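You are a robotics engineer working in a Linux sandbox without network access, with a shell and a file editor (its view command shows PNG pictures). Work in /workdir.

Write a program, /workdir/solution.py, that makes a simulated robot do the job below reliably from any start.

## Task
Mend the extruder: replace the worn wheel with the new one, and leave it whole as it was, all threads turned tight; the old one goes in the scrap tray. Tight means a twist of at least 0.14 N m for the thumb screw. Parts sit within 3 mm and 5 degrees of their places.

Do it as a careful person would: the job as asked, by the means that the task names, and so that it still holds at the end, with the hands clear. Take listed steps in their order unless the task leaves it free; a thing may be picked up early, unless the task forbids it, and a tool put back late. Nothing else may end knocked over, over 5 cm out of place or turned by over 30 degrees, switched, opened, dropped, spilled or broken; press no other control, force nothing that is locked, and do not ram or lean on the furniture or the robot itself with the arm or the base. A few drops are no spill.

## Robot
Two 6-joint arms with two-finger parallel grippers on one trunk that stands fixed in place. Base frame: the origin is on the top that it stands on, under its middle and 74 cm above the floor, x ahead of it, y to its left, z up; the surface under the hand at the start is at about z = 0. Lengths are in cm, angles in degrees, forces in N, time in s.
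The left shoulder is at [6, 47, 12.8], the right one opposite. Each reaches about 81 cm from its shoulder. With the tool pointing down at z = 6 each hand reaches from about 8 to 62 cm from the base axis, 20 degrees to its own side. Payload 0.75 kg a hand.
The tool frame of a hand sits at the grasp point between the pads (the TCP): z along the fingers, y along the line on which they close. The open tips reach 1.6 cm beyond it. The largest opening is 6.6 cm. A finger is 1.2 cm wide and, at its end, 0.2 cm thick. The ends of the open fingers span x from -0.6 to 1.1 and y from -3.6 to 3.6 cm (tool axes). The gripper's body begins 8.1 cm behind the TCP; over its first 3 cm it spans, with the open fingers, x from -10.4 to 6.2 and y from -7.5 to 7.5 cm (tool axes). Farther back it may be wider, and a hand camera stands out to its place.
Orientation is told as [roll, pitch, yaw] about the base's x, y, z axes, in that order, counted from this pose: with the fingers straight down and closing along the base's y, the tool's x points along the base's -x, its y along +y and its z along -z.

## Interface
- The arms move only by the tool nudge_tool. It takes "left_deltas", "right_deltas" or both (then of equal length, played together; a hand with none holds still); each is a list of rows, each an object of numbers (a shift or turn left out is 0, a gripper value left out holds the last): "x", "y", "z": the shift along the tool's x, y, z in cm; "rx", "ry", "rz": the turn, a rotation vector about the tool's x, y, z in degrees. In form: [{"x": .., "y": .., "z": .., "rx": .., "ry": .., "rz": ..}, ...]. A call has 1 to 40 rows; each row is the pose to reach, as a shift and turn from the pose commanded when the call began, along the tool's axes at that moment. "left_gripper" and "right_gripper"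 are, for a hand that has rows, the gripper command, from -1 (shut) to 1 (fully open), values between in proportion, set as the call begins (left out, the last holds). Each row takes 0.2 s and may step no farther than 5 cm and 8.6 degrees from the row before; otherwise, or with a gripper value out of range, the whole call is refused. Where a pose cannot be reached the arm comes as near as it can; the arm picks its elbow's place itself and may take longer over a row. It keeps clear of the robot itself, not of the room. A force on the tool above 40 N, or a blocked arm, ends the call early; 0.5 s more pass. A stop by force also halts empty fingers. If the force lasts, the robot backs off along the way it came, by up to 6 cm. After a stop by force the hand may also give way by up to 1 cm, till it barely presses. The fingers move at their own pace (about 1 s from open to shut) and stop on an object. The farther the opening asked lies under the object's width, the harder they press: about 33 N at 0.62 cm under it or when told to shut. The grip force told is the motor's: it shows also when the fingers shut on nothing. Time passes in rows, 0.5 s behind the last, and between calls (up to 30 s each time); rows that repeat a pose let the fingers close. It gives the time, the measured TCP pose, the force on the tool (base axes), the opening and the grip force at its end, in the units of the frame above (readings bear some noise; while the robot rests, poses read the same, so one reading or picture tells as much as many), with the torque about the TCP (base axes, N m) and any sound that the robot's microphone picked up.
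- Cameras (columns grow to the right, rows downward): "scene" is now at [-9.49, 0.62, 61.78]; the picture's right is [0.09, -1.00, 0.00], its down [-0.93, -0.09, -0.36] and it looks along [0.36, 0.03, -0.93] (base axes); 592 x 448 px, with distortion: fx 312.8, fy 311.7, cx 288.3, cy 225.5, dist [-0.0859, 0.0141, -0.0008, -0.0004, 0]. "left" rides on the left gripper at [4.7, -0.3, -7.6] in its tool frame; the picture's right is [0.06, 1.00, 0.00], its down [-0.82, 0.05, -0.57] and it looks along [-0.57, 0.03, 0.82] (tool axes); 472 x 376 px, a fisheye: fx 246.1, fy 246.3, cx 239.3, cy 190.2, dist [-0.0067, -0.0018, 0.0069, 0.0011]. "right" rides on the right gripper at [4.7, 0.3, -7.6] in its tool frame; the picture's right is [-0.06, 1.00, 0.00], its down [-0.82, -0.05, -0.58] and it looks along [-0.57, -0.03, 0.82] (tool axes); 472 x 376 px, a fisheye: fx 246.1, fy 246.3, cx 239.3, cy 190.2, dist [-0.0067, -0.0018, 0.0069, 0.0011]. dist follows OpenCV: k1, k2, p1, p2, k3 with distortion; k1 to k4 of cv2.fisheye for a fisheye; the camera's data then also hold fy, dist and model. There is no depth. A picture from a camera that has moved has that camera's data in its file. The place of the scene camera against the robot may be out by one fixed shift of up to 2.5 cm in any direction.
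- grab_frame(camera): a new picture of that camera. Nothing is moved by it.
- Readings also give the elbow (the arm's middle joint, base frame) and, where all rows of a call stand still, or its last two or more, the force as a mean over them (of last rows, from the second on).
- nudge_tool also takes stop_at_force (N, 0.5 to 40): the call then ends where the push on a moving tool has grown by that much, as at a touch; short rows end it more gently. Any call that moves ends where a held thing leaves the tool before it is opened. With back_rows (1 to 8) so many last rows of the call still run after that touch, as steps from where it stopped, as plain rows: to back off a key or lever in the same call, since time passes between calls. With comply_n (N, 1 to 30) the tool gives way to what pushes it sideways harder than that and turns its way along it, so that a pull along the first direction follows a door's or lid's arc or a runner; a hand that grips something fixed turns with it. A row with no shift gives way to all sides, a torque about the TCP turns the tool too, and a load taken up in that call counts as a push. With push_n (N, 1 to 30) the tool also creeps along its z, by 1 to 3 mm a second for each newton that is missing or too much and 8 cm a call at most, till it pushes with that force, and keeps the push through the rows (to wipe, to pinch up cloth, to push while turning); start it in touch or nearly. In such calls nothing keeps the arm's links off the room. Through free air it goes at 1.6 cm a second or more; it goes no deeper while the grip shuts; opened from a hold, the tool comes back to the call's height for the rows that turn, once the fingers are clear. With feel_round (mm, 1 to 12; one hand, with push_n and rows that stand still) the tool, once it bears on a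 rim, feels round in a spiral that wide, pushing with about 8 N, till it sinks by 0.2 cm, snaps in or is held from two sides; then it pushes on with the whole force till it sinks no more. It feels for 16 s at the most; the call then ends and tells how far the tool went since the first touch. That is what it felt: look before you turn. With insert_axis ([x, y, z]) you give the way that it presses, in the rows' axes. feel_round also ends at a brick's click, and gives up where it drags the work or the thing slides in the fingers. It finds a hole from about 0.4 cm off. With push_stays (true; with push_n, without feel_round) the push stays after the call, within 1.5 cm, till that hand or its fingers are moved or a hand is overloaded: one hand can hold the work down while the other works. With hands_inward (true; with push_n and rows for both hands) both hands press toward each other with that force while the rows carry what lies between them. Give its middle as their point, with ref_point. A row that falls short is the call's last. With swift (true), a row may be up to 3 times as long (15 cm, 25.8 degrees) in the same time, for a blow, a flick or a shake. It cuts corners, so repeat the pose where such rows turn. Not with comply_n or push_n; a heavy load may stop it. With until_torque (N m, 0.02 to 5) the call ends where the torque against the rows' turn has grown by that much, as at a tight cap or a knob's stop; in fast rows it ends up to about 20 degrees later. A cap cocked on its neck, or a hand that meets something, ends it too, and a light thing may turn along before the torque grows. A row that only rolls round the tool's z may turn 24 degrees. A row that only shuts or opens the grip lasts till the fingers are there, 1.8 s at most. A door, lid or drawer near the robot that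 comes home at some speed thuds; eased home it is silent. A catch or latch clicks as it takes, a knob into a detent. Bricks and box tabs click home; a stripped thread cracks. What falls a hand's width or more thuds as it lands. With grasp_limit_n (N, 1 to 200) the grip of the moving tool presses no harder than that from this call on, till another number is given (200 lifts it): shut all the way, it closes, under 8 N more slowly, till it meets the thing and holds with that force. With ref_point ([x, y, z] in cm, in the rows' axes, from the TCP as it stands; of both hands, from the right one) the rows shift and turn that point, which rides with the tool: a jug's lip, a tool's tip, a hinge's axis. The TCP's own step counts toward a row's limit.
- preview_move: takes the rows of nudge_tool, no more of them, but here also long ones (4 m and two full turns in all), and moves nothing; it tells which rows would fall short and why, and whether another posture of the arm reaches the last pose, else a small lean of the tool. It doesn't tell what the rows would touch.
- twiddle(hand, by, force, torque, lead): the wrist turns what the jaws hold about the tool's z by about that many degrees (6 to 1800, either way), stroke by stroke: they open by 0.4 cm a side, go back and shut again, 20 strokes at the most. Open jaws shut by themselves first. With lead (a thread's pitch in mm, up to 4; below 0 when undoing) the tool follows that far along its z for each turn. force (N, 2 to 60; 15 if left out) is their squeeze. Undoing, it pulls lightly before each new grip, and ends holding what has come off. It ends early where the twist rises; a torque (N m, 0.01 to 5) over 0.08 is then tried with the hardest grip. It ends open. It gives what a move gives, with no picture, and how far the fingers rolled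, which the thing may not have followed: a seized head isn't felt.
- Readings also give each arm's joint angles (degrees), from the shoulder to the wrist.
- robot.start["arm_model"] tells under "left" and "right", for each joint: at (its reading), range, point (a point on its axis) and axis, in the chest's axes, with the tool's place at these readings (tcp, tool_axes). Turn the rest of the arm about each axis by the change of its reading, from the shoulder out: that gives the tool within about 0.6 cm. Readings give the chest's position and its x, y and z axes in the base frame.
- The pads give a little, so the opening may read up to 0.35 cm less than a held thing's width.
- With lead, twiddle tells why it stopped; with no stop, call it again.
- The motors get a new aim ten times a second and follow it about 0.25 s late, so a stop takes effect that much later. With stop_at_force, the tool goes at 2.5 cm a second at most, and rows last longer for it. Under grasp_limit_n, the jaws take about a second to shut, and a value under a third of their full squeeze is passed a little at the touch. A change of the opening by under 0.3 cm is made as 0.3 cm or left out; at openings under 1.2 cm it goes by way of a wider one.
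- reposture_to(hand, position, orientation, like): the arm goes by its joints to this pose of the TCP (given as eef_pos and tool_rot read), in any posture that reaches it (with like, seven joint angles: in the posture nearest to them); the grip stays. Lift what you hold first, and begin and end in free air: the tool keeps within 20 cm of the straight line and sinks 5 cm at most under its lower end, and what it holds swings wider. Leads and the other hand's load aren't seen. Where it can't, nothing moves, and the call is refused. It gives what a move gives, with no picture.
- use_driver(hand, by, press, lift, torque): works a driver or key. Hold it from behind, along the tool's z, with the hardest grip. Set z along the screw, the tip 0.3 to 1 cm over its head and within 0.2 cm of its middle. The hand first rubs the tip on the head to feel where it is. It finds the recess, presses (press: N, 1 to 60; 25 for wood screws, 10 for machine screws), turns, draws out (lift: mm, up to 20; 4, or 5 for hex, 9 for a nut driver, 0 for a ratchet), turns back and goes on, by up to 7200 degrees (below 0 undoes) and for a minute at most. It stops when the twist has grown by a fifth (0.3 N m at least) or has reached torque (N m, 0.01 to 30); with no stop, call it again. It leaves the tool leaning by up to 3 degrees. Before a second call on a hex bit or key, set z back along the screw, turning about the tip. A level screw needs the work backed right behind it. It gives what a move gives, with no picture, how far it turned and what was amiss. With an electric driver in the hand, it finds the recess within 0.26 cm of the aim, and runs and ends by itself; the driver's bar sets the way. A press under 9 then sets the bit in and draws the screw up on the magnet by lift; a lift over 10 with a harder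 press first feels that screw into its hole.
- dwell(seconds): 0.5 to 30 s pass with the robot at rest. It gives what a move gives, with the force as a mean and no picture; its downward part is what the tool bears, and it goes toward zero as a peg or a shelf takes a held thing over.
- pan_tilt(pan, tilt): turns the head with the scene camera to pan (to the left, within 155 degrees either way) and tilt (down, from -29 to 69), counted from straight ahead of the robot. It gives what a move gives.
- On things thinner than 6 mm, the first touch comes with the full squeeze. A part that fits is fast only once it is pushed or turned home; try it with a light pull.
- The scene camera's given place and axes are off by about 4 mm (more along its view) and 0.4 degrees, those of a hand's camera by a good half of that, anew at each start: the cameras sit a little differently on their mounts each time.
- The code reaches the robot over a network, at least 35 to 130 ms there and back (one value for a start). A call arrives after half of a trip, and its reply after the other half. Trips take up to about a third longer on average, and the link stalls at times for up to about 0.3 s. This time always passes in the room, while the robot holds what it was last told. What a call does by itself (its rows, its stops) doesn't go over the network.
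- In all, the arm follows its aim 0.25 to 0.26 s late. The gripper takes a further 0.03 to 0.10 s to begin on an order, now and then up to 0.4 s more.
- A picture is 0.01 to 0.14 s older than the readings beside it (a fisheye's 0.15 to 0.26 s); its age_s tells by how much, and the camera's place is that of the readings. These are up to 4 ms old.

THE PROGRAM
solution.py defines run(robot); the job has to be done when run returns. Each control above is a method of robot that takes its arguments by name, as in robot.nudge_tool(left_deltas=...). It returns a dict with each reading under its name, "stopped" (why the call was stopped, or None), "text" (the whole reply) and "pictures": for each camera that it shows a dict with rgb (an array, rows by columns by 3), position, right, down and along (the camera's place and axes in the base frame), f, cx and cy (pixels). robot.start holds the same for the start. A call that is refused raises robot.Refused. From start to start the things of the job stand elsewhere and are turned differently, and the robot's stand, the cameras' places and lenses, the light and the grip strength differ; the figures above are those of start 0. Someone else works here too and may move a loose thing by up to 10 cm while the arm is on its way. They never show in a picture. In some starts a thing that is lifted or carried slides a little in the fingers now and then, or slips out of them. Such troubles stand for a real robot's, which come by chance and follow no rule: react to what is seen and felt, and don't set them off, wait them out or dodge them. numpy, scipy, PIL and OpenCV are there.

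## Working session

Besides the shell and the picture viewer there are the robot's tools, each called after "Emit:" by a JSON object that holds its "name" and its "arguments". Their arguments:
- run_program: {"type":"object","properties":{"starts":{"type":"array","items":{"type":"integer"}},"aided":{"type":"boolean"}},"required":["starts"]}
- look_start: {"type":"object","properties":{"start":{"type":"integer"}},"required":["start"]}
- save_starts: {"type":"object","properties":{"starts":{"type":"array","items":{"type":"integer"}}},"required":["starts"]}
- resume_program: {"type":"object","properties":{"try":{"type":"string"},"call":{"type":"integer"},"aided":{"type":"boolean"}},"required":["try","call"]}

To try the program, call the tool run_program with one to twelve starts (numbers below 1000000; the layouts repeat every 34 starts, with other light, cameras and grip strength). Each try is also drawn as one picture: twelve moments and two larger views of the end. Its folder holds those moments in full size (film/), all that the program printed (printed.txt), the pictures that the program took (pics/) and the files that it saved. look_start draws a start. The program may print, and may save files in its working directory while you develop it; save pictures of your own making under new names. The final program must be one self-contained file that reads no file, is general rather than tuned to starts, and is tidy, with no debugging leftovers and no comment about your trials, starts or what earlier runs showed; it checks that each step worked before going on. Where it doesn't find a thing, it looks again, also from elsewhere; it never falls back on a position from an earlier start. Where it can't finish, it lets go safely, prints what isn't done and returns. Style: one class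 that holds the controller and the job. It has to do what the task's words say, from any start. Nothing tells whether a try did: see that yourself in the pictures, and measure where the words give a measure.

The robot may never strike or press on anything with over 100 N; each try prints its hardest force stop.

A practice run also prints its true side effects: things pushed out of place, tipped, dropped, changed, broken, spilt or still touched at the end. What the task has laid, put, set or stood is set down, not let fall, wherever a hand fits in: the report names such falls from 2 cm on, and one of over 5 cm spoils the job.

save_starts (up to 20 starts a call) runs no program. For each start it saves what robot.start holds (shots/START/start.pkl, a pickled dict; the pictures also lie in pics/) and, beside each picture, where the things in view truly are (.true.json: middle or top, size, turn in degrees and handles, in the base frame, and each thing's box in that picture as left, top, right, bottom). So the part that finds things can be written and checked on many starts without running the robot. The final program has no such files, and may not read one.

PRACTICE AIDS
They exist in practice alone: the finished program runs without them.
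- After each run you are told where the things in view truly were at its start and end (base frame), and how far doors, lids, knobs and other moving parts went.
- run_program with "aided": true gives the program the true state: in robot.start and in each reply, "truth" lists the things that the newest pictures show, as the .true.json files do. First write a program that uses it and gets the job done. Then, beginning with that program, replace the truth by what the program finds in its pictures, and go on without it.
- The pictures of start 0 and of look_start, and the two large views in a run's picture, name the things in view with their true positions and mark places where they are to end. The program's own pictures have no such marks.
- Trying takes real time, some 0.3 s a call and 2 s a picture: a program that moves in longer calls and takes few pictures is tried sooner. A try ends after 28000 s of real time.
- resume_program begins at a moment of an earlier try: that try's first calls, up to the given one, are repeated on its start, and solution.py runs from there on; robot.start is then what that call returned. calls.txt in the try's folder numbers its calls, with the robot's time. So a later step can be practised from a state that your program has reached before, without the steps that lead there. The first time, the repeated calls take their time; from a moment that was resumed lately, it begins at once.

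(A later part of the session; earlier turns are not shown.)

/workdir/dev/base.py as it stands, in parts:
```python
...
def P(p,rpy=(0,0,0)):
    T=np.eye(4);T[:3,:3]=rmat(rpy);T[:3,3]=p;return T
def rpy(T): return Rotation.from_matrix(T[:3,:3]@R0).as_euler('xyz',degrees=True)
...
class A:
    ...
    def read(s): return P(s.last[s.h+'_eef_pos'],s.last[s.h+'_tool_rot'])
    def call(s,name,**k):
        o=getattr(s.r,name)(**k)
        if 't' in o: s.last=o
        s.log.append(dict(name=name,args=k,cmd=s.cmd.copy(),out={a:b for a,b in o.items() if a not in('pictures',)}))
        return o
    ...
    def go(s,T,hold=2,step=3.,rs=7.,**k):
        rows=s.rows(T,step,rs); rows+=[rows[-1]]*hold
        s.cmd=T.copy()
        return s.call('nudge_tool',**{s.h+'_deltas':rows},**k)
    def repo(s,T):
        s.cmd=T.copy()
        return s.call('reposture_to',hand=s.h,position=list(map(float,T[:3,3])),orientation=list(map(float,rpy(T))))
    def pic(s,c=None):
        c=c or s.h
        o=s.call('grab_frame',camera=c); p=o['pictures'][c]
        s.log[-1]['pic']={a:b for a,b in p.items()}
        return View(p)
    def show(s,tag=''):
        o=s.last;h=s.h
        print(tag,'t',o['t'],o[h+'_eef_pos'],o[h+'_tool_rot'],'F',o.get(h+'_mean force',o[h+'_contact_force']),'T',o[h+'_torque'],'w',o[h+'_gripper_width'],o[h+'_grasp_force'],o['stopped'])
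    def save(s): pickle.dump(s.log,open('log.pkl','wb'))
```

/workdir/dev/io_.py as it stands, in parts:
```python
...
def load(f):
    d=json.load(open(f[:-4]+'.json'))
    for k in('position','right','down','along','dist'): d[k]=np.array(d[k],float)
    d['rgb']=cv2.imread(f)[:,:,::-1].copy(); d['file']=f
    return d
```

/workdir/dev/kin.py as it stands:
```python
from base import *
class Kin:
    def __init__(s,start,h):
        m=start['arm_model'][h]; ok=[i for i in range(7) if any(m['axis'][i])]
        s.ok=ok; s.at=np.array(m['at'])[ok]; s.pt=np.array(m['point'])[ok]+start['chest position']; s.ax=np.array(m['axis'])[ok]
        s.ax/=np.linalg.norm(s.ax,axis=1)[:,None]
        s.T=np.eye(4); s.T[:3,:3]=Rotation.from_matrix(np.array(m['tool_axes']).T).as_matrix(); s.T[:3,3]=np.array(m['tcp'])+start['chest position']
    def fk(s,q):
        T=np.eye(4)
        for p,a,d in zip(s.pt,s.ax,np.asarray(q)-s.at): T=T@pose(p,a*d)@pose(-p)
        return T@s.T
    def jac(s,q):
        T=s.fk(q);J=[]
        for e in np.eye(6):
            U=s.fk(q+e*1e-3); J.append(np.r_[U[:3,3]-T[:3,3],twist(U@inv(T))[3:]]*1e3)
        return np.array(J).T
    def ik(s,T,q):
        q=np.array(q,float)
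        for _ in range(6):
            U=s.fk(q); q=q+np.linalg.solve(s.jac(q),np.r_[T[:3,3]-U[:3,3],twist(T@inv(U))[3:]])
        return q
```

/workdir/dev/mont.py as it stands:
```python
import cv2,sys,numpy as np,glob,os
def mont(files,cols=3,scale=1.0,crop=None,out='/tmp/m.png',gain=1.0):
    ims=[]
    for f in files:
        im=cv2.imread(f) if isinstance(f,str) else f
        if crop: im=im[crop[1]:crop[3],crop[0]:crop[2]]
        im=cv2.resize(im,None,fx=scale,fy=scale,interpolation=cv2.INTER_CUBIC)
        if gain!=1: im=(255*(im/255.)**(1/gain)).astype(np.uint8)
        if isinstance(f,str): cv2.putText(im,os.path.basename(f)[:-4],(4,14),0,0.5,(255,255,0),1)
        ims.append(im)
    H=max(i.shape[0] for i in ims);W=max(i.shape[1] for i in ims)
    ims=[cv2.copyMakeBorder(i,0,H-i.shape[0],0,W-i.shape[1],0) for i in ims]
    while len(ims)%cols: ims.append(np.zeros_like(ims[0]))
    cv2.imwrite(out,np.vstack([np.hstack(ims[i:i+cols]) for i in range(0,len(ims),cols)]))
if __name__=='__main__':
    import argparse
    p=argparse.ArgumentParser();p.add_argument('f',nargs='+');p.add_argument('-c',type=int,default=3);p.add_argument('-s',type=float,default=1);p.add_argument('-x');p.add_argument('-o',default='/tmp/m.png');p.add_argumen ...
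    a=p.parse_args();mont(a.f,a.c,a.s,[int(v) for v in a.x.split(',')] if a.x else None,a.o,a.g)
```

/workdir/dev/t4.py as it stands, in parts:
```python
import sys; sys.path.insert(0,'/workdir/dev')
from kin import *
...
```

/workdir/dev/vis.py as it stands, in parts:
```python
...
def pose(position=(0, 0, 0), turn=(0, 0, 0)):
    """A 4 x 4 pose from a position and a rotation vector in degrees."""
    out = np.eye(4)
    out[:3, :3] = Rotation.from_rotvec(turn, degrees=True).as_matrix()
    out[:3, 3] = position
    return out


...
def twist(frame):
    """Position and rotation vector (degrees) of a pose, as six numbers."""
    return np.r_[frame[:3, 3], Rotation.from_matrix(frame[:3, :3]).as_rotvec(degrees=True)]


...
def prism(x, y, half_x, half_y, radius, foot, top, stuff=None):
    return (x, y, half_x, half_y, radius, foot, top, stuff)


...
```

View /tmp/m.png

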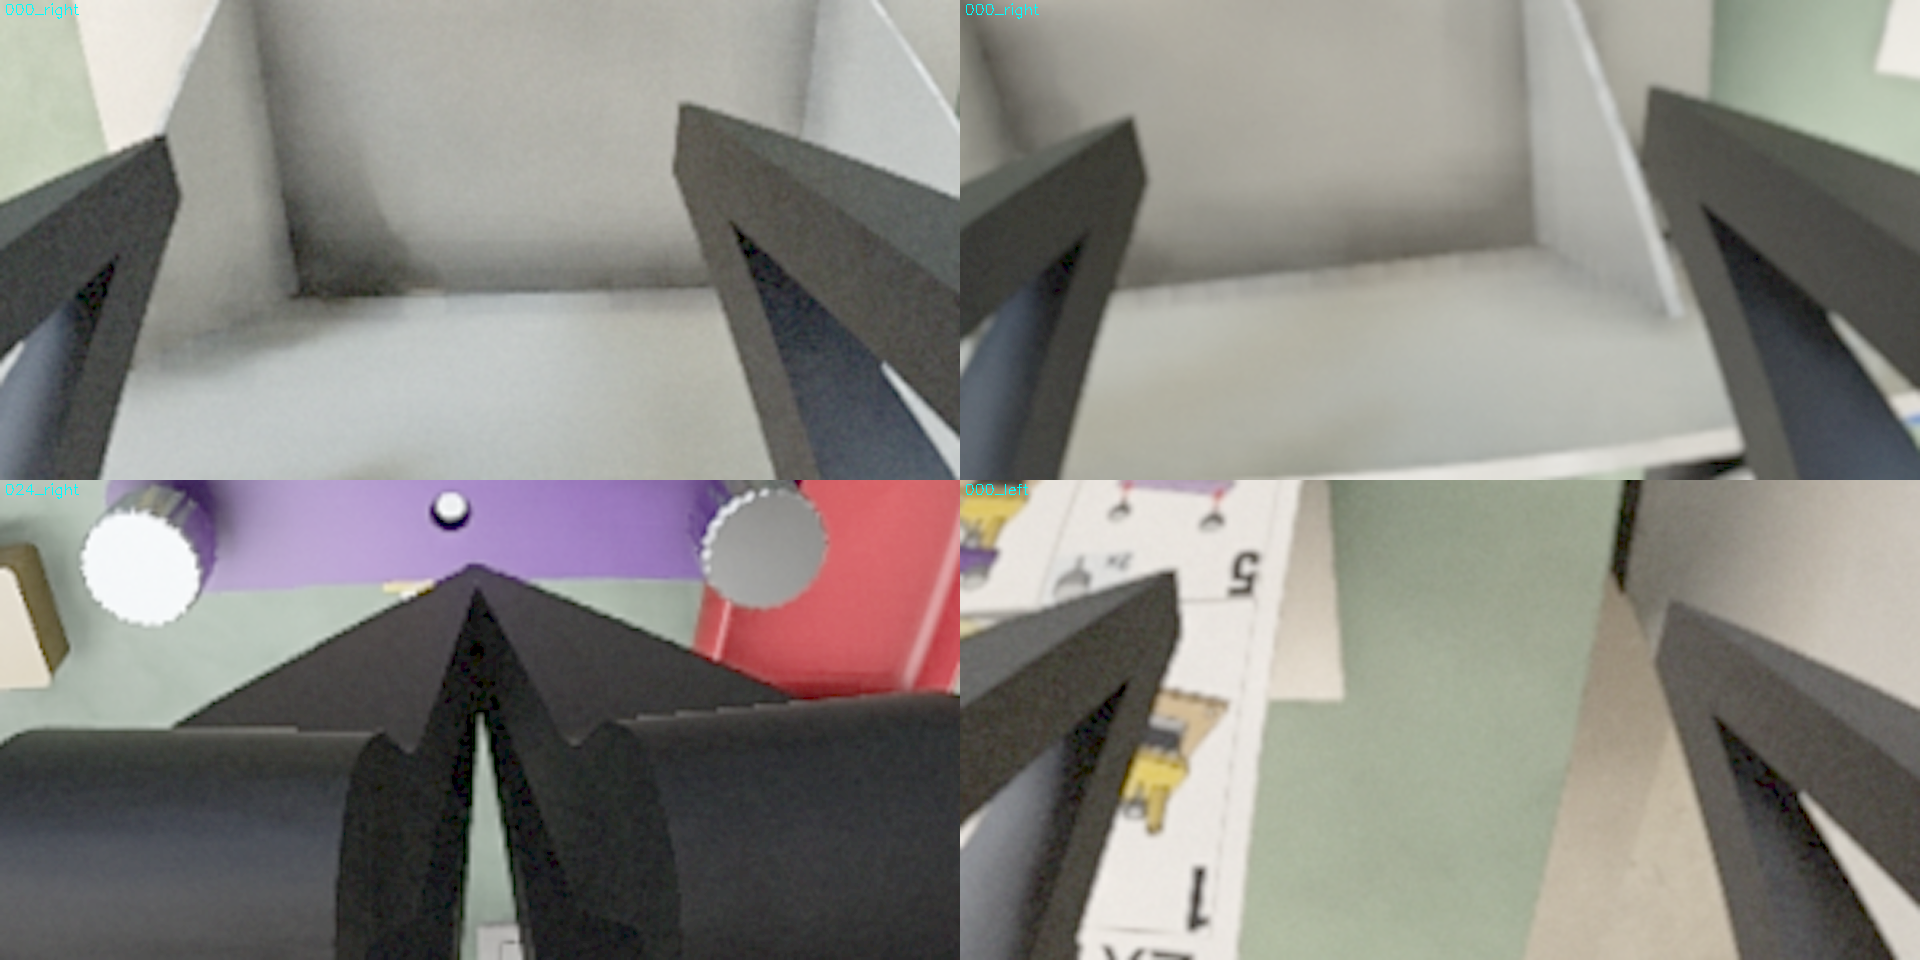

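```bash
cd /workdir; cat > dev/ctl.py <<'EOF'
from kin import *
E=pose((12,-6,0))
BODY=[prism(0,0,4.5,7,0.05,0,0.75,'wood'),prism(0,0,3.05,5.7,.6,4.6,5.4,'yellow'),rod(0,4.6,.6,5.4,8.7),rod(0,-4.6,.6,5.4,8.7),prism(0,-.9,4,.6,0,5.4,6.8)]
BRIDGE=[prism(0,0,1.2,5.6,.8,8.7,9.5,'purple')]
GEAR=[rod(0,0,2.4,7,7.6)]
SCREWS=[rod(0,4.6,1,9.5,10.9),rod(0,-4.6,1,9.5,10.9)]
BLOCK=[prism(0,0,2.2,4.6,.4,0,1.8,'wood')]
class C(A):
    def __init__(s,robot,h='right'):
        A.__init__(s,robot,h); s.dp=np.zeros(3); s.dR=np.eye(3); s.model=BODY+BRIDGE+GEAR+SCREWS; s.at=E
    def true(s):
        T=s.read(); T[:3,3]+=s.dp; T[:3,:3]=s.dR@T[:3,:3]; return T
    def toread(s,T):
        T=T.copy(); T[:3,3]-=s.dp; T[:3,:3]=s.dR.T@T[:3,:3]; return T
    def locate(s,search=16,model=None,at=None):
        model=model or s.model; at=s.at if at is None else at
        v=s.pic(); tool=s.read(); m=inv(tool)@v.read
        r=v.fit(model,inv(s.true()@m)@at,pose((0,0,9)),(1,1,1,3,3,3),reaches=(8,5,3,2,2),search=search)
        T=at@inv(r['frame'])@inv(m)
        s.log[-1]['cam']=at@inv(r['frame'])
        if r['share']>.4:
            s.dp=T[:3,3]-tool[:3,3]; s.dR=T[:3,:3]@tool[:3,:3].T
        print('  loc',len(s.log),T[:3,3],rpy(T),'err',s.dp,twist(T@inv(tool))[3:],r['share'].round(2),r['count'])
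        return v
    def move(s,T,**k):
        U=s.toread(T); U[2,3]+=.4
        return s.go(U,**k)
    def servo(s,T,n=5,tol=.06,**k):
        for i in range(n):
            N=s.true(); e=T[:3,3]-N[:3,3]; r=twist(T@inv(N))[3:]
            if np.abs(e[:2]).max()<tol and abs(e[2])<2*tol and np.abs(r).max()<.8: break
            U=s.cmd.copy(); U[:3,3]+=e; U[:3,:3]=pose(turn=r)[:3,:3]@U[:3,:3]
            s.go(U,hold=1,**k)
        print('  servo',i,T[:3,3]-s.true()[:3,3],twist(T@inv(s.true()))[3:])
    def rel(s,d,**k):
        U=s.cmd.copy(); U[:3,3]+=d; return s.go(U,**k)
    def grip(s,w,**k):
        return s.go(s.cmd,hold=0,**{s.h+'_gripper':float(np.clip(w/3.3-1,-1,1))},**k)
    def truth(s,name):
        print('  TRUTH',[(t['centre'],t['yaw'],t['tilt']) for t in s.last.get('truth',[]) if t['name']==name])
    def state(s):
        pickle.dump({k:v for k,v in s.__dict__.items() if k not in('r','log','last')},open('state%d.pkl'%len(s.log),'wb')); print('STATE',len(s.log))
    def resume(s,f): s.__dict__.update(pickle.load(open(f,'rb')))
EOF
cat > solution.py <<'EOF'
import sys,time; sys.path.insert(0,'/workdir/dev')
from ctl import *
def brief(o): print('  TXT',[l for l in o['text'].split('\n') if not l.startswith(('left','chest','head','right_'))])
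def run(robot):
  a=C(robot)
  try:
    a.go(P([25,-30,32])); a.repo(P([14,-12,26]))
    a.go(P([12,-8,18],[0,0,90])); a.locate(30)
    a.move(P([12,-10.6,14],[0,0,90]),right_gripper=0.1); a.servo(P([12,-10.6,14],[0,0,90])); a.locate()
    a.servo(P([12,-10.6,11.5],[0,0,90])); a.locate(); a.servo(P([12,-10.6,11.5],[0,0,90]))
    a.state()
    a.grip(0); a.show('shut'); a.locate(); a.truth('thumb screw')
    for i in range(4):
        o=a.call('twiddle',hand='right',by=-720,force=30,lead=-0.8); brief(o); a.show('tw'); a.locate(); a.truth('thumb screw')
        if o['right_grasp_force']>5: break
    a.state()
    a.rel([0,0,3]); a.show('up'); a.locate(); a.truth('thumb screw')
  finally: a.save()
EOF
```

```text
(no output)
```

Emit:
{"name": "run_program", "arguments": {"starts": [1], "aided": true}}

```text
start 1: the program ran to its end; ended at 119 s after 24 calls; force stops 0; side effects: none; picture: runs/006_start1/film.png
truly, at the start (base frame, cm): new wheel middle [5.5, -21.0, 0.8], turned 63.0 degrees; reduction gear middle [12.0, -6.0, 7.8], turned -90.0 degrees; extruder bridge middle [12.0, -6.0, 9.1], turned -90.0 degrees; thumb screw middle [12.0, -1.4, 9.6], turned -90.0 degrees; thumb screw middle [12.0, -10.6, 9.6], turned -90.0 degrees; scrap top [16.5, 5.8, 0.4], turned 177.0 degrees; leaflet middle [42.1, -32.0, 13.3], turned 90.0 degrees; screw block middle [18.0, -24.0, 0.9], turned -90.0 degrees; leaflet middle [41.5, 16.1, 13.3], turned -84.0 degrees
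truly, at the end (base frame, cm): new wheel middle [5.5, -21.0, 0.8], turned 63.0 degrees; reduction gear middle [12.0, -6.0, 7.8], turned -90.0 degrees; extruder bridge middle [12.0, -6.0, 9.1], turned -90.0 degrees; thumb screw middle [12.0, -1.4, 9.6], turned -90.0 degrees; thumb screw middle [12.0, -10.6, 9.7], turned -123.0 degrees; scrap top [16.5, 5.8, 0.4], turned 177.0 degrees; screw block middle [18.0, -24.0, 0.9], turned -90.0 degrees; scrap tray middle [16.5, 5.8, 1.3], turned 177.0 degrees; leaflet middle [41.5, 16.1, 13.3], turned -84.0 degrees; leaflet middle [42.1, -32.0, 13.3], turned 90.0 degrees
  loc 4 [12.87 -7.49 17.67] [-3.55  1.66 90.32] err [ 0.7   0.64 -0.15] [-0.96 -3.75  0.7 ] 0.68 275
  servo 1 [-0.01 -0.04 -0.02] [-0.15 -0.45 -0.14]
  loc 7 [ 12.01 -10.94  13.87] [ 0.59 -0.81 90.7 ] err [ 0.7   0.26 -0.3 ] [-0.29 -3.61  1.24] 0.71 245
  servo 4 [-0.   -0.12  0.05] [-0.05 -0.09 -0.05]
  loc 13 [ 12.03 -10.45  11.42] [ 0.12 -0.   90.26] err [ 0.73  0.29 -0.33] [-0.33 -3.57  1.45] 0.69 225
  servo 4 [0.13 0.05 0.18] [ 0.32 -0.22 -0.54]
STATE 18
shut t 21.2 [11.64, -10.99, 11.64] [3.1, 0.0, 88.7] F [2.95, 3.17, -2.2] T [-0.03, -0.07, 0.03] w 1.85 33.2 None
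  loc 20 [ 12.36 -10.68  11.35] [-0.5   0.33 90.11] err [ 0.72  0.31 -0.29] [-0.37 -3.6   1.42] 0.79 199
  TRUTH [([12.0, -1.4, 9.6], -90.0, 0), ([12.0, -10.6, 9.6], -90.0, 0)]
  TXT ['t: 117.0', 'fingers rolled: -320.0', 'strokes: 4', 'stopped: the grip shut on nothing']
tw t 117.0 [14.01, -11.43, 11.25] [0.4, 4.0, -23.0] F [-0.21, -0.9, -0.22] T [0.08, -0.08, 0.0] w 0.0 26.0 the grip shut on nothing
  loc 22 [ 14.15 -11.    11.32] [ -1.34  -0.75 -22.02] err [0.14 0.43 0.07] [-3.43 -3.72  1.03] 0.69 141
  TRUTH [([12.0, -1.4, 9.6], -90.0, 0), ([12.0, -10.6, 9.7], -123.0, 0)]
STATE 22
up t 118.4 [14.15, -11.51, 12.93] [-1.3, 3.7, -22.9] F [-0.19, 0.16, -2.23] T [0.1, 0.04, -0.03] w 0.0 25.5 None
  loc 24 [ 14.43 -11.23  12.74] [ -2.19   0.04 -21.49] err [ 0.28  0.28 -0.19] [-2.21 -3.05  1.44] 0.77 167
  TRUTH [([12.0, -1.4, 9.6], -90.0, 0), ([12.0, -10.6, 9.7], -123.0, 0)]
```

```bash
cd /workdir; d=$(ls -d runs/* | tail -1); echo $d; cat $d/printed.txt | cut -c1-600 | head -30; python3 dev/mont.py $(ls $d/pics/*_right.png | tail -n +3) -c 4 -s 1.5 -x 80,0,400,260 -g 1.3
```

```text
runs/006_start1
  loc 4 [12.87 -7.49 17.67] [-3.55  1.66 90.32] err [ 0.7   0.64 -0.15] [-0.96 -3.75  0.7 ] 0.68 275
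  servo 1 [-0.01 -0.04 -0.02] [-0.15 -0.45 -0.14]
  loc 7 [ 12.01 -10.94  13.87] [ 0.59 -0.81 90.7 ] err [ 0.7   0.26 -0.3 ] [-0.29 -3.61  1.24] 0.71 245
  servo 4 [-0.   -0.12  0.05] [-0.05 -0.09 -0.05]
  loc 13 [ 12.03 -10.45  11.42] [ 0.12 -0.   90.26] err [ 0.73  0.29 -0.33] [-0.33 -3.57  1.45] 0.69 225
  servo 4 [0.13 0.05 0.18] [ 0.32 -0.22 -0.54]
STATE 18
shut t 21.2 [11.64, -10.99, 11.64] [3.1, 0.0, 88.7] F [2.95, 3.17, -2.2] T [-0.03, -0.07, 0.03] w 1.85 33.2 None
  loc 20 [ 12.36 -10.68  11.35] [-0.5   0.33 90.11] err [ 0.72  0.31 -0.29] [-0.37 -3.6   1.42] 0.79 199
  TRUTH [([12.0, -1.4, 9.6], -90.0, 0), ([12.0, -10.6, 9.6], -90.0, 0)]
  TXT ['t: 117.0', 'fingers rolled: -320.0', 'strokes: 4', 'stopped: the grip shut on nothing']
tw t 117.0 [14.01, -11.43, 11.25] [0.4, 4.0, -23.0] F [-0.21, -0.9, -0.22] T [0.08, -0.08, 0.0] w 0.0 26.0 the grip shut on nothing
  loc 22 [ 14.15 -11.    11.32] [ -1.34  -0.75 -22.02] err [0.14 0.43 0.07] [-3.43 -3.72  1.03] 0.69 141
  TRUTH [([12.0, -1.4, 9.6], -90.0, 0), ([12.0, -10.6, 9.7], -123.0, 0)]
STATE 22
up t 118.4 [14.15, -11.51, 12.93] [-1.3, 3.7, -22.9] F [-0.19, 0.16, -2.23] T [0.1, 0.04, -0.03] w 0.0 25.5 None
  loc 24 [ 14.43 -11.23  12.74] [ -2.19   0.04 -21.49] err [ 0.28  0.28 -0.19] [-2.21 -3.05  1.44] 0.77 167
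  TRUTH [([12.0, -1.4, 9.6], -90.0, 0), ([12.0, -10.6, 9.7], -123.0, 0)]
```

View /tmp/m.png

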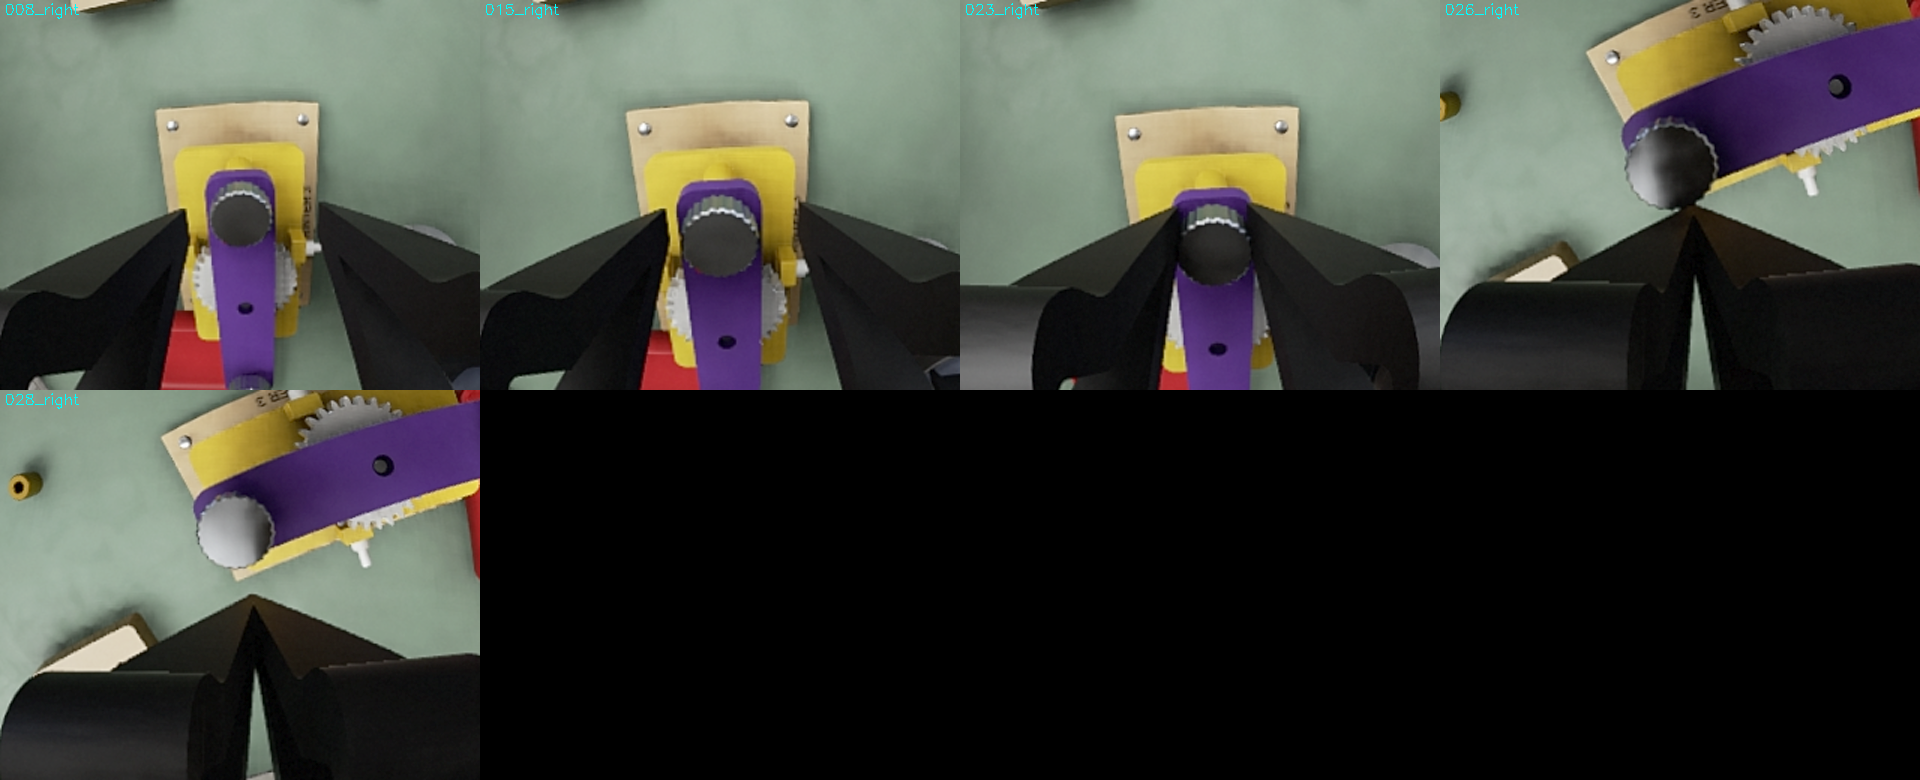

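```bash
cd /workdir; cat >> dev/ctl.py <<'EOF'
    def roll(s,by,step=20.,dz=0.,**k):
        n=int(np.ceil(abs(by)/step)); rows=[dict(rz=by*(i+1)/n,z=dz*(i+1)/n) for i in range(n)]
        s.cmd=s.cmd@pose((0,0,dz),(0,0,by))
        return s.call('nudge_tool',**{s.h+'_deltas':rows},**k)
def brief(o): print('  TXT',[l for l in o['text'].split('\n') if not l.startswith(('left','chest','head','right_'))])
EOF
cat > solution.py <<'EOF'
import sys,time; sys.path.insert(0,'/workdir/dev')
from ctl import *
def run(robot):
  a=C(robot); a.resume('/workdir/runs/006_start1/state18.pkl')
  try:
    a.roll(150); a.show('back'); a.locate()
    for k in range(6):
        a.grip(0); a.show('shut')
        if k==0:
            for j in range(3): a.roll(-10); a.show('r')
            o=a.roll(-270)
        else: o=a.roll(-300,dz=-0.1)
        a.show('rolled'); brief(o); a.locate(); a.truth('thumb screw')
        if k==5: break
        a.grip(3); a.roll(300); a.show('back')
    a.state()
    for k in range(3): a.rel([0,0,1]); a.show('up')
    a.locate(); a.truth('thumb screw')
  finally: a.save()
EOF
```

```text
(no output)
```

Emit:
{"name": "resume_program", "arguments": {"try": "006_start1", "call": 18, "aided": true}}

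```text
start 1: the program ran to its end; ended at 81 s after 37 calls; force stops 0; side effects: ex screw1 is still touched; picture: runs/007_start1/film.png
truly, at the start (base frame, cm): new wheel middle [5.5, -21.0, 0.8], turned 63.0 degrees; reduction gear middle [12.0, -6.0, 7.8], turned -90.0 degrees; extruder bridge middle [12.0, -6.0, 9.1], turned -90.0 degrees; thumb screw middle [12.0, -1.4, 9.6], turned -90.0 degrees; thumb screw middle [12.0, -10.6, 9.6], turned -90.0 degrees; scrap top [16.5, 5.8, 0.4], turned 177.0 degrees; leaflet middle [42.1, -32.0, 13.3], turned 90.0 degrees; screw block middle [18.0, -24.0, 0.9], turned -90.0 degrees; leaflet middle [41.5, 16.1, 13.3], turned -84.0 degrees
truly, at the end (base frame, cm): new wheel middle [5.5, -21.0, 0.8], turned 63.0 degrees; reduction gear middle [12.0, -6.0, 7.8], turned -90.0 degrees; extruder bridge middle [12.0, -6.0, 9.1], turned -90.0 degrees; thumb screw middle [12.0, -1.4, 9.6], turned -90.0 degrees; thumb screw middle [11.7, -10.7, 12.4], turned -134.0 degrees; scrap top [16.5, 5.8, 0.4], turned 177.0 degrees; screw block middle [18.0, -24.0, 0.9], turned -90.0 degrees; scrap tray middle [16.5, 5.8, 1.3], turned 177.0 degrees; leaflet middle [41.5, 16.1, 13.3], turned -84.0 degrees; leaflet middle [42.1, -32.0, 13.3], turned 90.0 degrees
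 -122.82] err [ 0.03  0.43 -0.33] [-0.04 -3.01 -0.61] 0.66 117
  TRUTH [([12.0, -1.4, 9.6], -90.0, 0), ([12.0, -10.6, 9.8], 73.0, 0)]
back t 53.1 [11.17, -10.93, 12.09] [-3.0, 2.2, -60.3] F [0.1, -0.3, -0.8] T [0.07, -0.06, 0.04] w 3.04 0.0 None
shut t 54.5 [11.59, -10.89, 12.11] [-2.4, 2.0, -61.3] F [1.49, 1.66, -0.57] T [0.03, -0.05, 0.0] w 1.84 32.8 None
rolled t 58.3 [11.69, -10.9, 12.21] [-3.1, -1.1, -121.9] F [2.9, 1.2, -3.1] T [0.15, -0.08, -0.04] w 1.84 33.0 None
  TXT ['t: 58.3', "right joints allow a turn about the tool's z of: [330.0, -10.0]"]
  loc 23 [ 11.97 -10.28  12.4 ] [  -1.7    -0.36 -121.07] err [0.28 0.62 0.19] [-0.11 -1.58  0.85] 0.77 137
  TRUTH [([12.0, -1.4, 9.6], -90.0, 0), ([12.0, -10.6, 9.9], 4.0, 0)]
back t 63.1 [11.22, -10.87, 12.26] [-2.9, 2.3, -60.3] F [-0.8, 2.0, -1.2] T [0.09, -0.05, -0.02] w 3.04 0.1 None
shut t 64.1 [11.54, -10.84, 12.24] [-2.4, 2.3, -61.1] F [2.54, 4.49, -0.66] T [-0.02, -0.01, 0.06] w 1.84 32.9 None
rolled t 67.7 [11.72, -10.86, 12.37] [-3.1, -1.0, -122.2] F [3.3, 4.4, 0.3] T [-0.01, -0.07, 0.02] w 1.84 32.9 None
  TXT ['t: 67.7', "right joints allow a turn about the tool's z of: [330.0, -10.0]"]
  loc 28 [ 12.02 -10.25  12.53] [  -1.66   -0.29 -122.98] err [0.3  0.61 0.16] [-0.18 -1.59 -0.76] 0.76 139
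  TRUTH [([12.0, -1.4, 9.6], -90.0, 0), ([12.0, -10.6, 9.9], -64.0, 0)]
back t 72.5 [11.23, -10.95, 12.39] [-2.9, 2.2, -60.6] F [-0.6, -0.7, -1.4] T [0.11, 0.03, -0.01] w 3.04 0.1 None
shut t 73.5 [11.56, -10.94, 12.42] [-2.4, 2.0, -61.1] F [1.95, 1.26, -0.37] T [0.05, -0.07, -0.01] w 1.85 32.8 None
rolled t 77.1 [11.64, -10.93, 12.44] [-3.1, -1.2, -121.9] F [2.4, 1.3, 0.2] T [-0.01, -0.06, 0.01] w 1.85 33.0 None
  TXT ['t: 77.1', "right joints allow a turn about the tool's z of: [330.0, -10.0]"]
  loc 33 [ 11.94 -10.34  12.65] [  -1.74   -0.41 -123.17] err [0.3  0.59 0.21] [-0.06 -1.57 -1.25] 0.76 140
  TRUTH [([12.0, -1.4, 9.6], -90.0, 0), ([12.0, -10.6, 10.0], -134.0, 1)]
STATE 33
up t 78.5 [11.62, -10.95, 12.92] [-3.1, -1.6, -121.1] F [1.78, 2.61, -4.13] T [0.15, -0.13, -0.03] w 1.85 32.9 None
up t 79.7 [11.37, -11.04, 13.89] [-3.1, -2.1, -120.9] F [0.7, 0.59, -2.64] T [0.07, -0.02, -0.04] w 1.85 32.7 None
up t 80.9 [11.35, -10.99, 14.93] [-3.2, -2.1, -120.8] F [0.11, 0.46, -3.02] T [0.1, -0.04, -0.01] w 1.85 33.3 None
  loc 37 [ 11.44 -10.53  14.64] [  -0.39   -0.89 -119.72] err [ 0.09  0.46 -0.29] [-0.37 -3.04  1.15] 0.8 150
  TRUTH [([12.0, -1.4, 9.6], -90.0, 0), ([11.7, -10.7, 12.4], -134.0, 1)]
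```

```bash
cd /workdir; d=$(ls -d runs/* | tail -1); echo $d; cat $d/printed.txt | grep -v TXT | cut -c1-200 | head -22; python3 dev/mont.py $(ls $d/pics/*_right.png | tail -n 8) -c 4 -s 1.5 -x 80,0,400,260 -g 1.3
```

```text
runs/007_start1
back t 22.2 [11.17, -10.89, 11.71] [-3.1, 2.0, -60.8] F [-0.1, 2.1, -1.7] T [0.08, 0.03, -0.01] w 3.6 0.0 None
  loc 2 [ 11.23 -10.88  11.33] [ -0.74   0.26 -56.67] err [ 0.06  0.01 -0.38] [-0.26 -2.92  4.08] 0.73 109
shut t 23.6 [11.53, -10.74, 11.69] [-2.4, 2.1, -61.2] F [3.79, 7.38, -1.85] T [-0.01, -0.1, 0.03] w 1.85 32.7 None
r t 24.4 [11.49, -10.76, 11.7] [-2.1, 2.5, -51.6] F [2.8, 4.3, -3.9] T [0.23, -0.12, -0.01] w 1.85 32.4 None
r t 25.2 [11.47, -10.8, 11.74] [-1.8, 2.9, -41.5] F [1.7, 4.3, -2.3] T [0.16, -0.19, 0.0] w 1.85 33.5 None
r t 26.0 [11.44, -10.84, 11.74] [-1.4, 3.2, -31.6] F [1.2, 3.2, -0.5] T [0.28, -0.21, -0.03] w 1.85 32.9 None
rolled t 29.4 [11.77, -10.76, 11.81] [-3.0, -0.9, -122.3] F [4.8, 8.6, -9.9] T [0.09, -0.04, 0.03] w 1.85 33.4 None
  loc 8 [ 11.81 -10.34  11.47] [  -0.5     0.66 -122.75] err [ 0.04  0.42 -0.34] [-0.03 -2.95 -0.45] 0.64 110
  TRUTH [([12.0, -1.4, 9.6], -90.0, 0), ([12.0, -10.6, 9.7], -152.0, 0)]
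back t 34.1 [11.26, -10.86, 11.86] [-2.9, 2.2, -60.7] F [1.0, 1.0, -0.1] T [0.02, -0.03, 0.01] w 3.04 0.2 None
shut t 35.2 [11.57, -10.87, 11.87] [-2.4, 1.9, -61.1] F [2.54, 2.53, -1.63] T [0.11, -0.02, 0.01] w 1.84 33.0 None
rolled t 38.8 [11.69, -10.86, 11.93] [-3.0, -1.2, -122.2] F [3.7, 4.0, -1.8] T [-0.03, -0.1, -0.05] w 1.84 32.7 None
  loc 13 [ 11.71 -10.47  11.56] [  -0.41    0.5  -122.2 ] err [ 0.02  0.39 -0.37] [ 0.06 -3.1   0.02] 0.66 116
  TRUTH [([12.0, -1.4, 9.6], -90.0, 0), ([12.0, -10.6, 9.7], 138.0, 0)]
back t 43.5 [11.23, -10.91, 11.99] [-3.0, 2.1, -60.9] F [0.1, 1.2, -1.3] T [0.05, 0.04, -0.04] w 3.04 0.1 None
shut t 44.7 [11.55, -10.83, 11.99] [-2.4, 2.1, -61.4] F [3.07, 4.76, -0.62] T [-0.14, 0.04, 0.02] w 1.85 33.1 None
rolled t 48.3 [11.74, -10.83, 12.05] [-3.1, -1.0, -122.2] F [4.5, 6.3, -11.2] T [0.12, 0.04, -0.05] w 1.85 33.0 None
  loc 18 [ 11.77 -10.4   11.72] [  -0.53    0.58 -122.82] err [ 0.03  0.43 -0.33] [-0.04 -3.01 -0.61] 0.66 117
  TRUTH [([12.0, -1.4, 9.6], -90.0, 0), ([12.0, -10.6, 9.8], 73.0, 0)]
back t 53.1 [11.17, -10.93, 12.09] [-3.0, 2.2, -60.3] F [0.1, -0.3, -0.8] T [0.07, -0.06, 0.04] w 3.04 0.0 None
shut t 54.5 [11.59, -10.89, 12.11] [-2.4, 2.0, -61.3] F [1.49, 1.66, -0.57] T [0.03, -0.05, 0.0] w 1.84 32.8 None
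rolled t 58.3 [11.69, -10.9, 12.21] [-3.1, -1.1, -121.9] F [2.9, 1.2, -3.1] T [0.15, -0.08, -0.04] w 1.84 33.0 None
```

View /tmp/m.png

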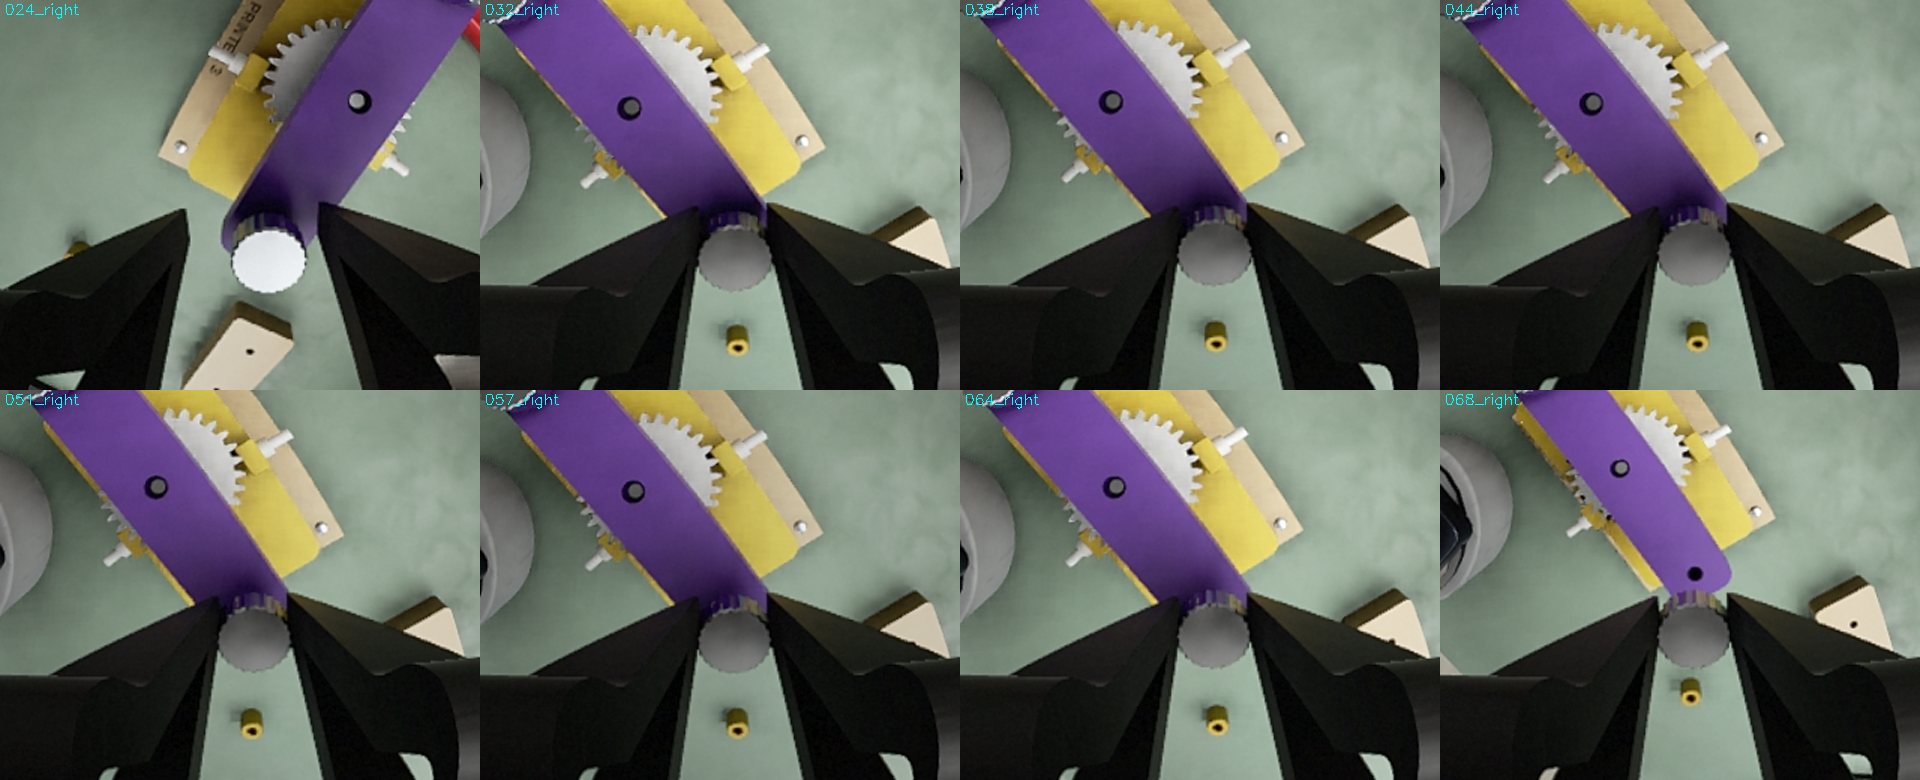

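```bash
cd /workdir; tail -6 runs/007_start1/calls.txt; cat > solution.py <<'EOF'
import sys,time; sys.path.insert(0,'/workdir/dev')
from ctl import *
def run(robot):
  a=C(robot); a.resume('/workdir/runs/007_start1/state33.pkl')
  try:
    a.dp=np.array([.05,.42,-.3]); a.dR=pose(turn=(0,-3.3,.5))[:3,:3]
    a.grip(3.4); a.rel([0,0,4]); a.roll(150); a.locate(); a.truth('thumb screw')
    T=P([11.85,-1.4,14],[0,0,90]); a.move(T); a.servo(T); a.locate()
    T[2,3]=11.5; a.servo(T); a.locate(); a.servo(T)
    print(robot.preview_move(right_deltas=[dict(rz=150),dict(rz=0),dict(rz=-150)])['text'])
    for k in range(6):
        a.roll(150 if k==0 else 300); a.show('back')
        a.grip(0); a.roll(-300,dz=-0.07); a.show('rolled'); a.grip(3)
    a.rel([0,0,4]); a.roll(150); a.locate(); a.truth('thumb screw')
    T=P([12,-6,14],[0,0,90]); a.move(T,right_gripper=.3); a.servo(T); a.locate()
    T[2,3]=10.2; a.servo(T); a.locate(); a.servo(T)
    a.state()
    a.grip(0); a.show('shut'); a.locate()
    for k in range(4): a.rel([0,0,1]); a.show('up')
    a.model=BODY+GEAR; a.locate(); a.truth('thumb screw'); a.truth('extruder bridge')
    a.state()
  finally: a.save()
EOF
```

```text
50 77.1 s nudge_tool
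51 77.2 s grab_frame
52 78.5 s nudge_tool
53 79.7 s nudge_tool
54 80.9 s nudge_tool
55 81.0 s grab_frame
```

Emit:
{"name": "resume_program", "arguments": {"try": "007_start1", "call": 51, "aided": true}}

```text
start 1: the program ran to its end; ended at 171 s after 65 calls; force stops 0; side effects: ex cover is still touched; picture: runs/008_start1/film.png
truly, at the start (base frame, cm): new wheel middle [5.5, -21.0, 0.8], turned 63.0 degrees; reduction gear middle [12.0, -6.0, 7.8], turned -90.0 degrees; extruder bridge middle [12.0, -6.0, 9.1], turned -90.0 degrees; thumb screw middle [12.0, -1.4, 9.6], turned -90.0 degrees; thumb screw middle [12.0, -10.6, 9.6], turned -90.0 degrees; scrap top [16.5, 5.8, 0.4], turned 177.0 degrees; leaflet middle [42.1, -32.0, 13.3], turned 90.0 degrees; screw block middle [18.0, -24.0, 0.9], turned -90.0 degrees; leaflet middle [41.5, 16.1, 13.3], turned -84.0 degrees
truly, at the end (base frame, cm): new wheel middle [5.5, -21.0, 0.8], turned 63.0 degrees; reduction gear middle [12.0, -6.0, 7.8], turned -90.0 degrees; extruder bridge middle [11.8, -6.1, 12.7], turned -91.0 degrees; thumb screw middle [11.9, -1.4, 13.2], turned -152.0 degrees; thumb screw middle [11.7, -10.7, 13.2], turned -138.0 degrees; scrap top [16.5, 5.8, 0.4], turned 177.0 degrees; scrap tray middle [16.5, 5.8, 1.3], turned 177.0 degrees; screw block middle [18.0, -24.0, 0.9], turned -90.0 degrees; leaflet middle [41.5, 16.1, 13.3], turned -84.0 degrees; leaflet middle [42.1, -32.0, 13.3], turned 90.0 degrees
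 [0.6, -1.5, -2.0] T [0.1, -0.05, -0.01] w 3.04 0.0 None
rolled t 107.7 [11.59, -2.07, 11.81] [-3.3, -1.5, -121.6] F [1.8, -1.0, 0.5] T [0.28, 0.09, -0.05] w 1.84 33.0 None
back t 112.3 [11.46, -2.12, 11.77] [-3.1, 2.2, -60.3] F [0.1, 2.6, 0.5] T [0.05, -0.01, -0.03] w 3.04 0.1 None
rolled t 116.9 [11.63, -2.03, 11.85] [-3.4, -1.4, -121.5] F [3.0, 1.2, -0.4] T [0.24, 0.22, 0.01] w 1.84 32.5 None
back t 121.5 [11.38, -2.06, 11.83] [-3.1, 2.3, -60.3] F [0.3, -0.3, -0.5] T [0.11, -0.05, -0.02] w 3.04 0.0 None
rolled t 126.3 [11.63, -2.04, 11.9] [-3.5, -1.5, -121.4] F [2.3, 2.8, 4.9] T [0.08, 0.0, -0.08] w 1.84 32.9 None
back t 130.9 [11.41, -2.11, 11.9] [-3.1, 2.1, -60.1] F [-0.5, -0.7, -0.6] T [-0.06, 0.01, 0.0] w 3.02 0.1 None
rolled t 135.7 [11.59, -2.01, 11.94] [-3.5, -1.4, -121.2] F [1.6, 3.3, 2.3] T [-0.03, -0.04, 0.01] w 1.84 32.8 None
back t 140.3 [11.35, -2.14, 11.86] [-3.3, 2.2, -59.9] F [0.1, 1.1, 0.0] T [-0.02, -0.01, 0.01] w 3.04 0.1 None
rolled t 145.2 [11.46, -1.92, 12.05] [-3.6, -1.3, -121.4] F [1.7, 6.0, 1.0] T [-0.02, -0.01, 0.01] w 1.84 32.6 None
  loc 41 [11.99 -1.52 14.92] [ 0.31  1.47 92.89] err [ 0.62  0.52 -0.35] [-0.88 -3.71  3.05] 0.72 165
  TRUTH [([12.0, -1.4, 9.9], -155.0, 0), ([12.0, -10.6, 9.9], -132.0, 0)]
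  servo 4 [ 0.01 -0.04 -0.03] [-0.22  0.34  0.01]
  loc 48 [12.09 -6.24 14.11] [-0.03 -1.31 88.18] err [ 0.72  0.24 -0.27] [ 0.16 -3.44  1.21] 0.68 229
  servo 4 [0.06 0.   0.29] [ 0.41 -0.06 -0.08]
  loc 54 [11.88 -5.92  9.84] [ 0.18  0.88 90.85] err [ 0.66  0.32 -0.34] [-0.29 -3.32  1.99] 0.63 179
  servo 3 [-0.04  0.06 -0.02] [-0.08 -0.08  0.19]
STATE 57
shut t 166.2 [11.68, -6.44, 10.58] [3.1, -0.2, 87.6] F [1.35, 2.83, -0.2] T [0.1, -0.04, 0.06] w 2.27 33.5 None
  loc 59 [12.36 -6.15 10.3 ] [-0.16 -0.44 89.37] err [ 0.68  0.29 -0.28] [ 0.15 -3.27  1.75] 0.62 162
up t 167.5 [11.59, -6.57, 11.33] [3.2, 0.3, 87.7] F [0.77, 1.85, -2.63] T [-0.04, -0.02, 0.03] w 2.27 32.9 None
up t 168.7 [11.53, -6.62, 12.16] [3.2, 0.3, 87.7] F [0.38, 0.19, -3.17] T [0.09, -0.05, 0.03] w 2.27 33.0 None
up t 169.9 [11.48, -6.63, 13.23] [3.3, 0.3, 87.7] F [0.53, 0.14, -3.28] T [0.1, -0.03, 0.02] w 2.27 32.9 None
up t 171.2 [11.48, -6.57, 14.17] [3.3, 0.3, 87.8] F [-0.25, 0.62, -3.25] T [0.13, 0.0, -0.02] w 2.27 32.9 None
  loc 64 [12.49 -6.23 13.9 ] [ 0.97  0.46 88.93] err [ 1.01  0.34 -0.27] [-0.22 -2.33  1.14] 0.5 123
  TRUTH [([11.9, -1.5, 13.2], -152.0, 1), ([11.7, -10.7, 13.2], -138.0, 1)]
  TRUTH [([11.8, -6.1, 12.7], -91.0, 1)]
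STATE 64
```

```bash
cd /workdir; d=$(ls -d runs/* | tail -1); echo $d; cat $d/printed.txt | grep -v TXT | cut -c1-200 | head -24; python3 dev/mont.py $(ls $d/pics/*_right.png | tail -n 8) -c 4 -s 1.5 -x 80,0,400,260 -g 1.3; tail -1 $d/calls.txt
```

```text
runs/008_start1
  loc 4 [ 12.05 -10.57  15.86] [-0.05  0.37 91.96] err [ 0.76  0.31 -0.28] [-0.23 -3.75  2.67] 0.69 248
  TRUTH [([12.0, -1.4, 9.6], -90.0, 0), ([12.0, -10.6, 9.9], -134.0, 0)]
  servo 4 [0.03 0.01 0.28] [ 0.25 -0.04 -0.06]
  loc 11 [11.65 -1.18 13.61] [-0.    0.64 88.21] err [ 0.59  0.54 -0.39] [-0.68 -3.78  0.84] 0.75 156
  servo 2 [-0.04  0.06 -0.05] [ 0.16 -0.02 -0.05]
  loc 14 [11.9  -1.36 11.5 ] [ 0.05  0.12 90.21] err [ 0.6   0.64 -0.44] [-0.64 -3.75  1.  ] 0.68 126
  servo 0 [-0.05 -0.04 -0.  ] [ 0.12 -0.05 -0.21]
every row is in reach
back t 93.6 [11.31, -2.02, 11.72] [-3.0, 2.4, -60.2] F [0.1, 3.1, 0.7] T [-0.1, 0.05, -0.02] w 3.46 0.1 None
rolled t 98.5 [11.74, -1.86, 11.78] [-3.6, -0.7, -121.3] F [3.4, 9.0, -0.8] T [0.16, 0.09, -0.01] w 1.84 32.8 None
back t 103.1 [11.46, -2.17, 11.72] [-3.0, 2.1, -60.1] F [0.6, -1.5, -2.0] T [0.1, -0.05, -0.01] w 3.04 0.0 None
rolled t 107.7 [11.59, -2.07, 11.81] [-3.3, -1.5, -121.6] F [1.8, -1.0, 0.5] T [0.28, 0.09, -0.05] w 1.84 33.0 None
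back t 112.3 [11.46, -2.12, 11.77] [-3.1, 2.2, -60.3] F [0.1, 2.6, 0.5] T [0.05, -0.01, -0.03] w 3.04 0.1 None
rolled t 116.9 [11.63, -2.03, 11.85] [-3.4, -1.4, -121.5] F [3.0, 1.2, -0.4] T [0.24, 0.22, 0.01] w 1.84 32.5 None
back t 121.5 [11.38, -2.06, 11.83] [-3.1, 2.3, -60.3] F [0.3, -0.3, -0.5] T [0.11, -0.05, -0.02] w 3.04 0.0 None
rolled t 126.3 [11.63, -2.04, 11.9] [-3.5, -1.5, -121.4] F [2.3, 2.8, 4.9] T [0.08, 0.0, -0.08] w 1.84 32.9 None
back t 130.9 [11.41, -2.11, 11.9] [-3.1, 2.1, -60.1] F [-0.5, -0.7, -0.6] T [-0.06, 0.01, 0.0] w 3.02 0.1 None
rolled t 135.7 [11.59, -2.01, 11.94] [-3.5, -1.4, -121.2] F [1.6, 3.3, 2.3] T [-0.03, -0.04, 0.01] w 1.84 32.8 None
back t 140.3 [11.35, -2.14, 11.86] [-3.3, 2.2, -59.9] F [0.1, 1.1, 0.0] T [-0.02, -0.01, 0.01] w 3.04 0.1 None
rolled t 145.2 [11.46, -1.92, 12.05] [-3.6, -1.3, -121.4] F [1.7, 6.0, 1.0] T [-0.02, -0.01, 0.01] w 1.84 32.6 None
  loc 41 [11.99 -1.52 14.92] [ 0.31  1.47 92.89] err [ 0.62  0.52 -0.35] [-0.88 -3.71  3.05] 0.72 165
  TRUTH [([12.0, -1.4, 9.9], -155.0, 0), ([12.0, -10.6, 9.9], -132.0, 0)]
  servo 4 [ 0.01 -0.04 -0.03] [-0.22  0.34  0.01]
  loc 48 [12.09 -6.24 14.11] [-0.03 -1.31 88.18] err [ 0.72  0.24 -0.27] [ 0.16 -3.44  1.21] 0.68 229
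116 171.2 s grab_frame
```

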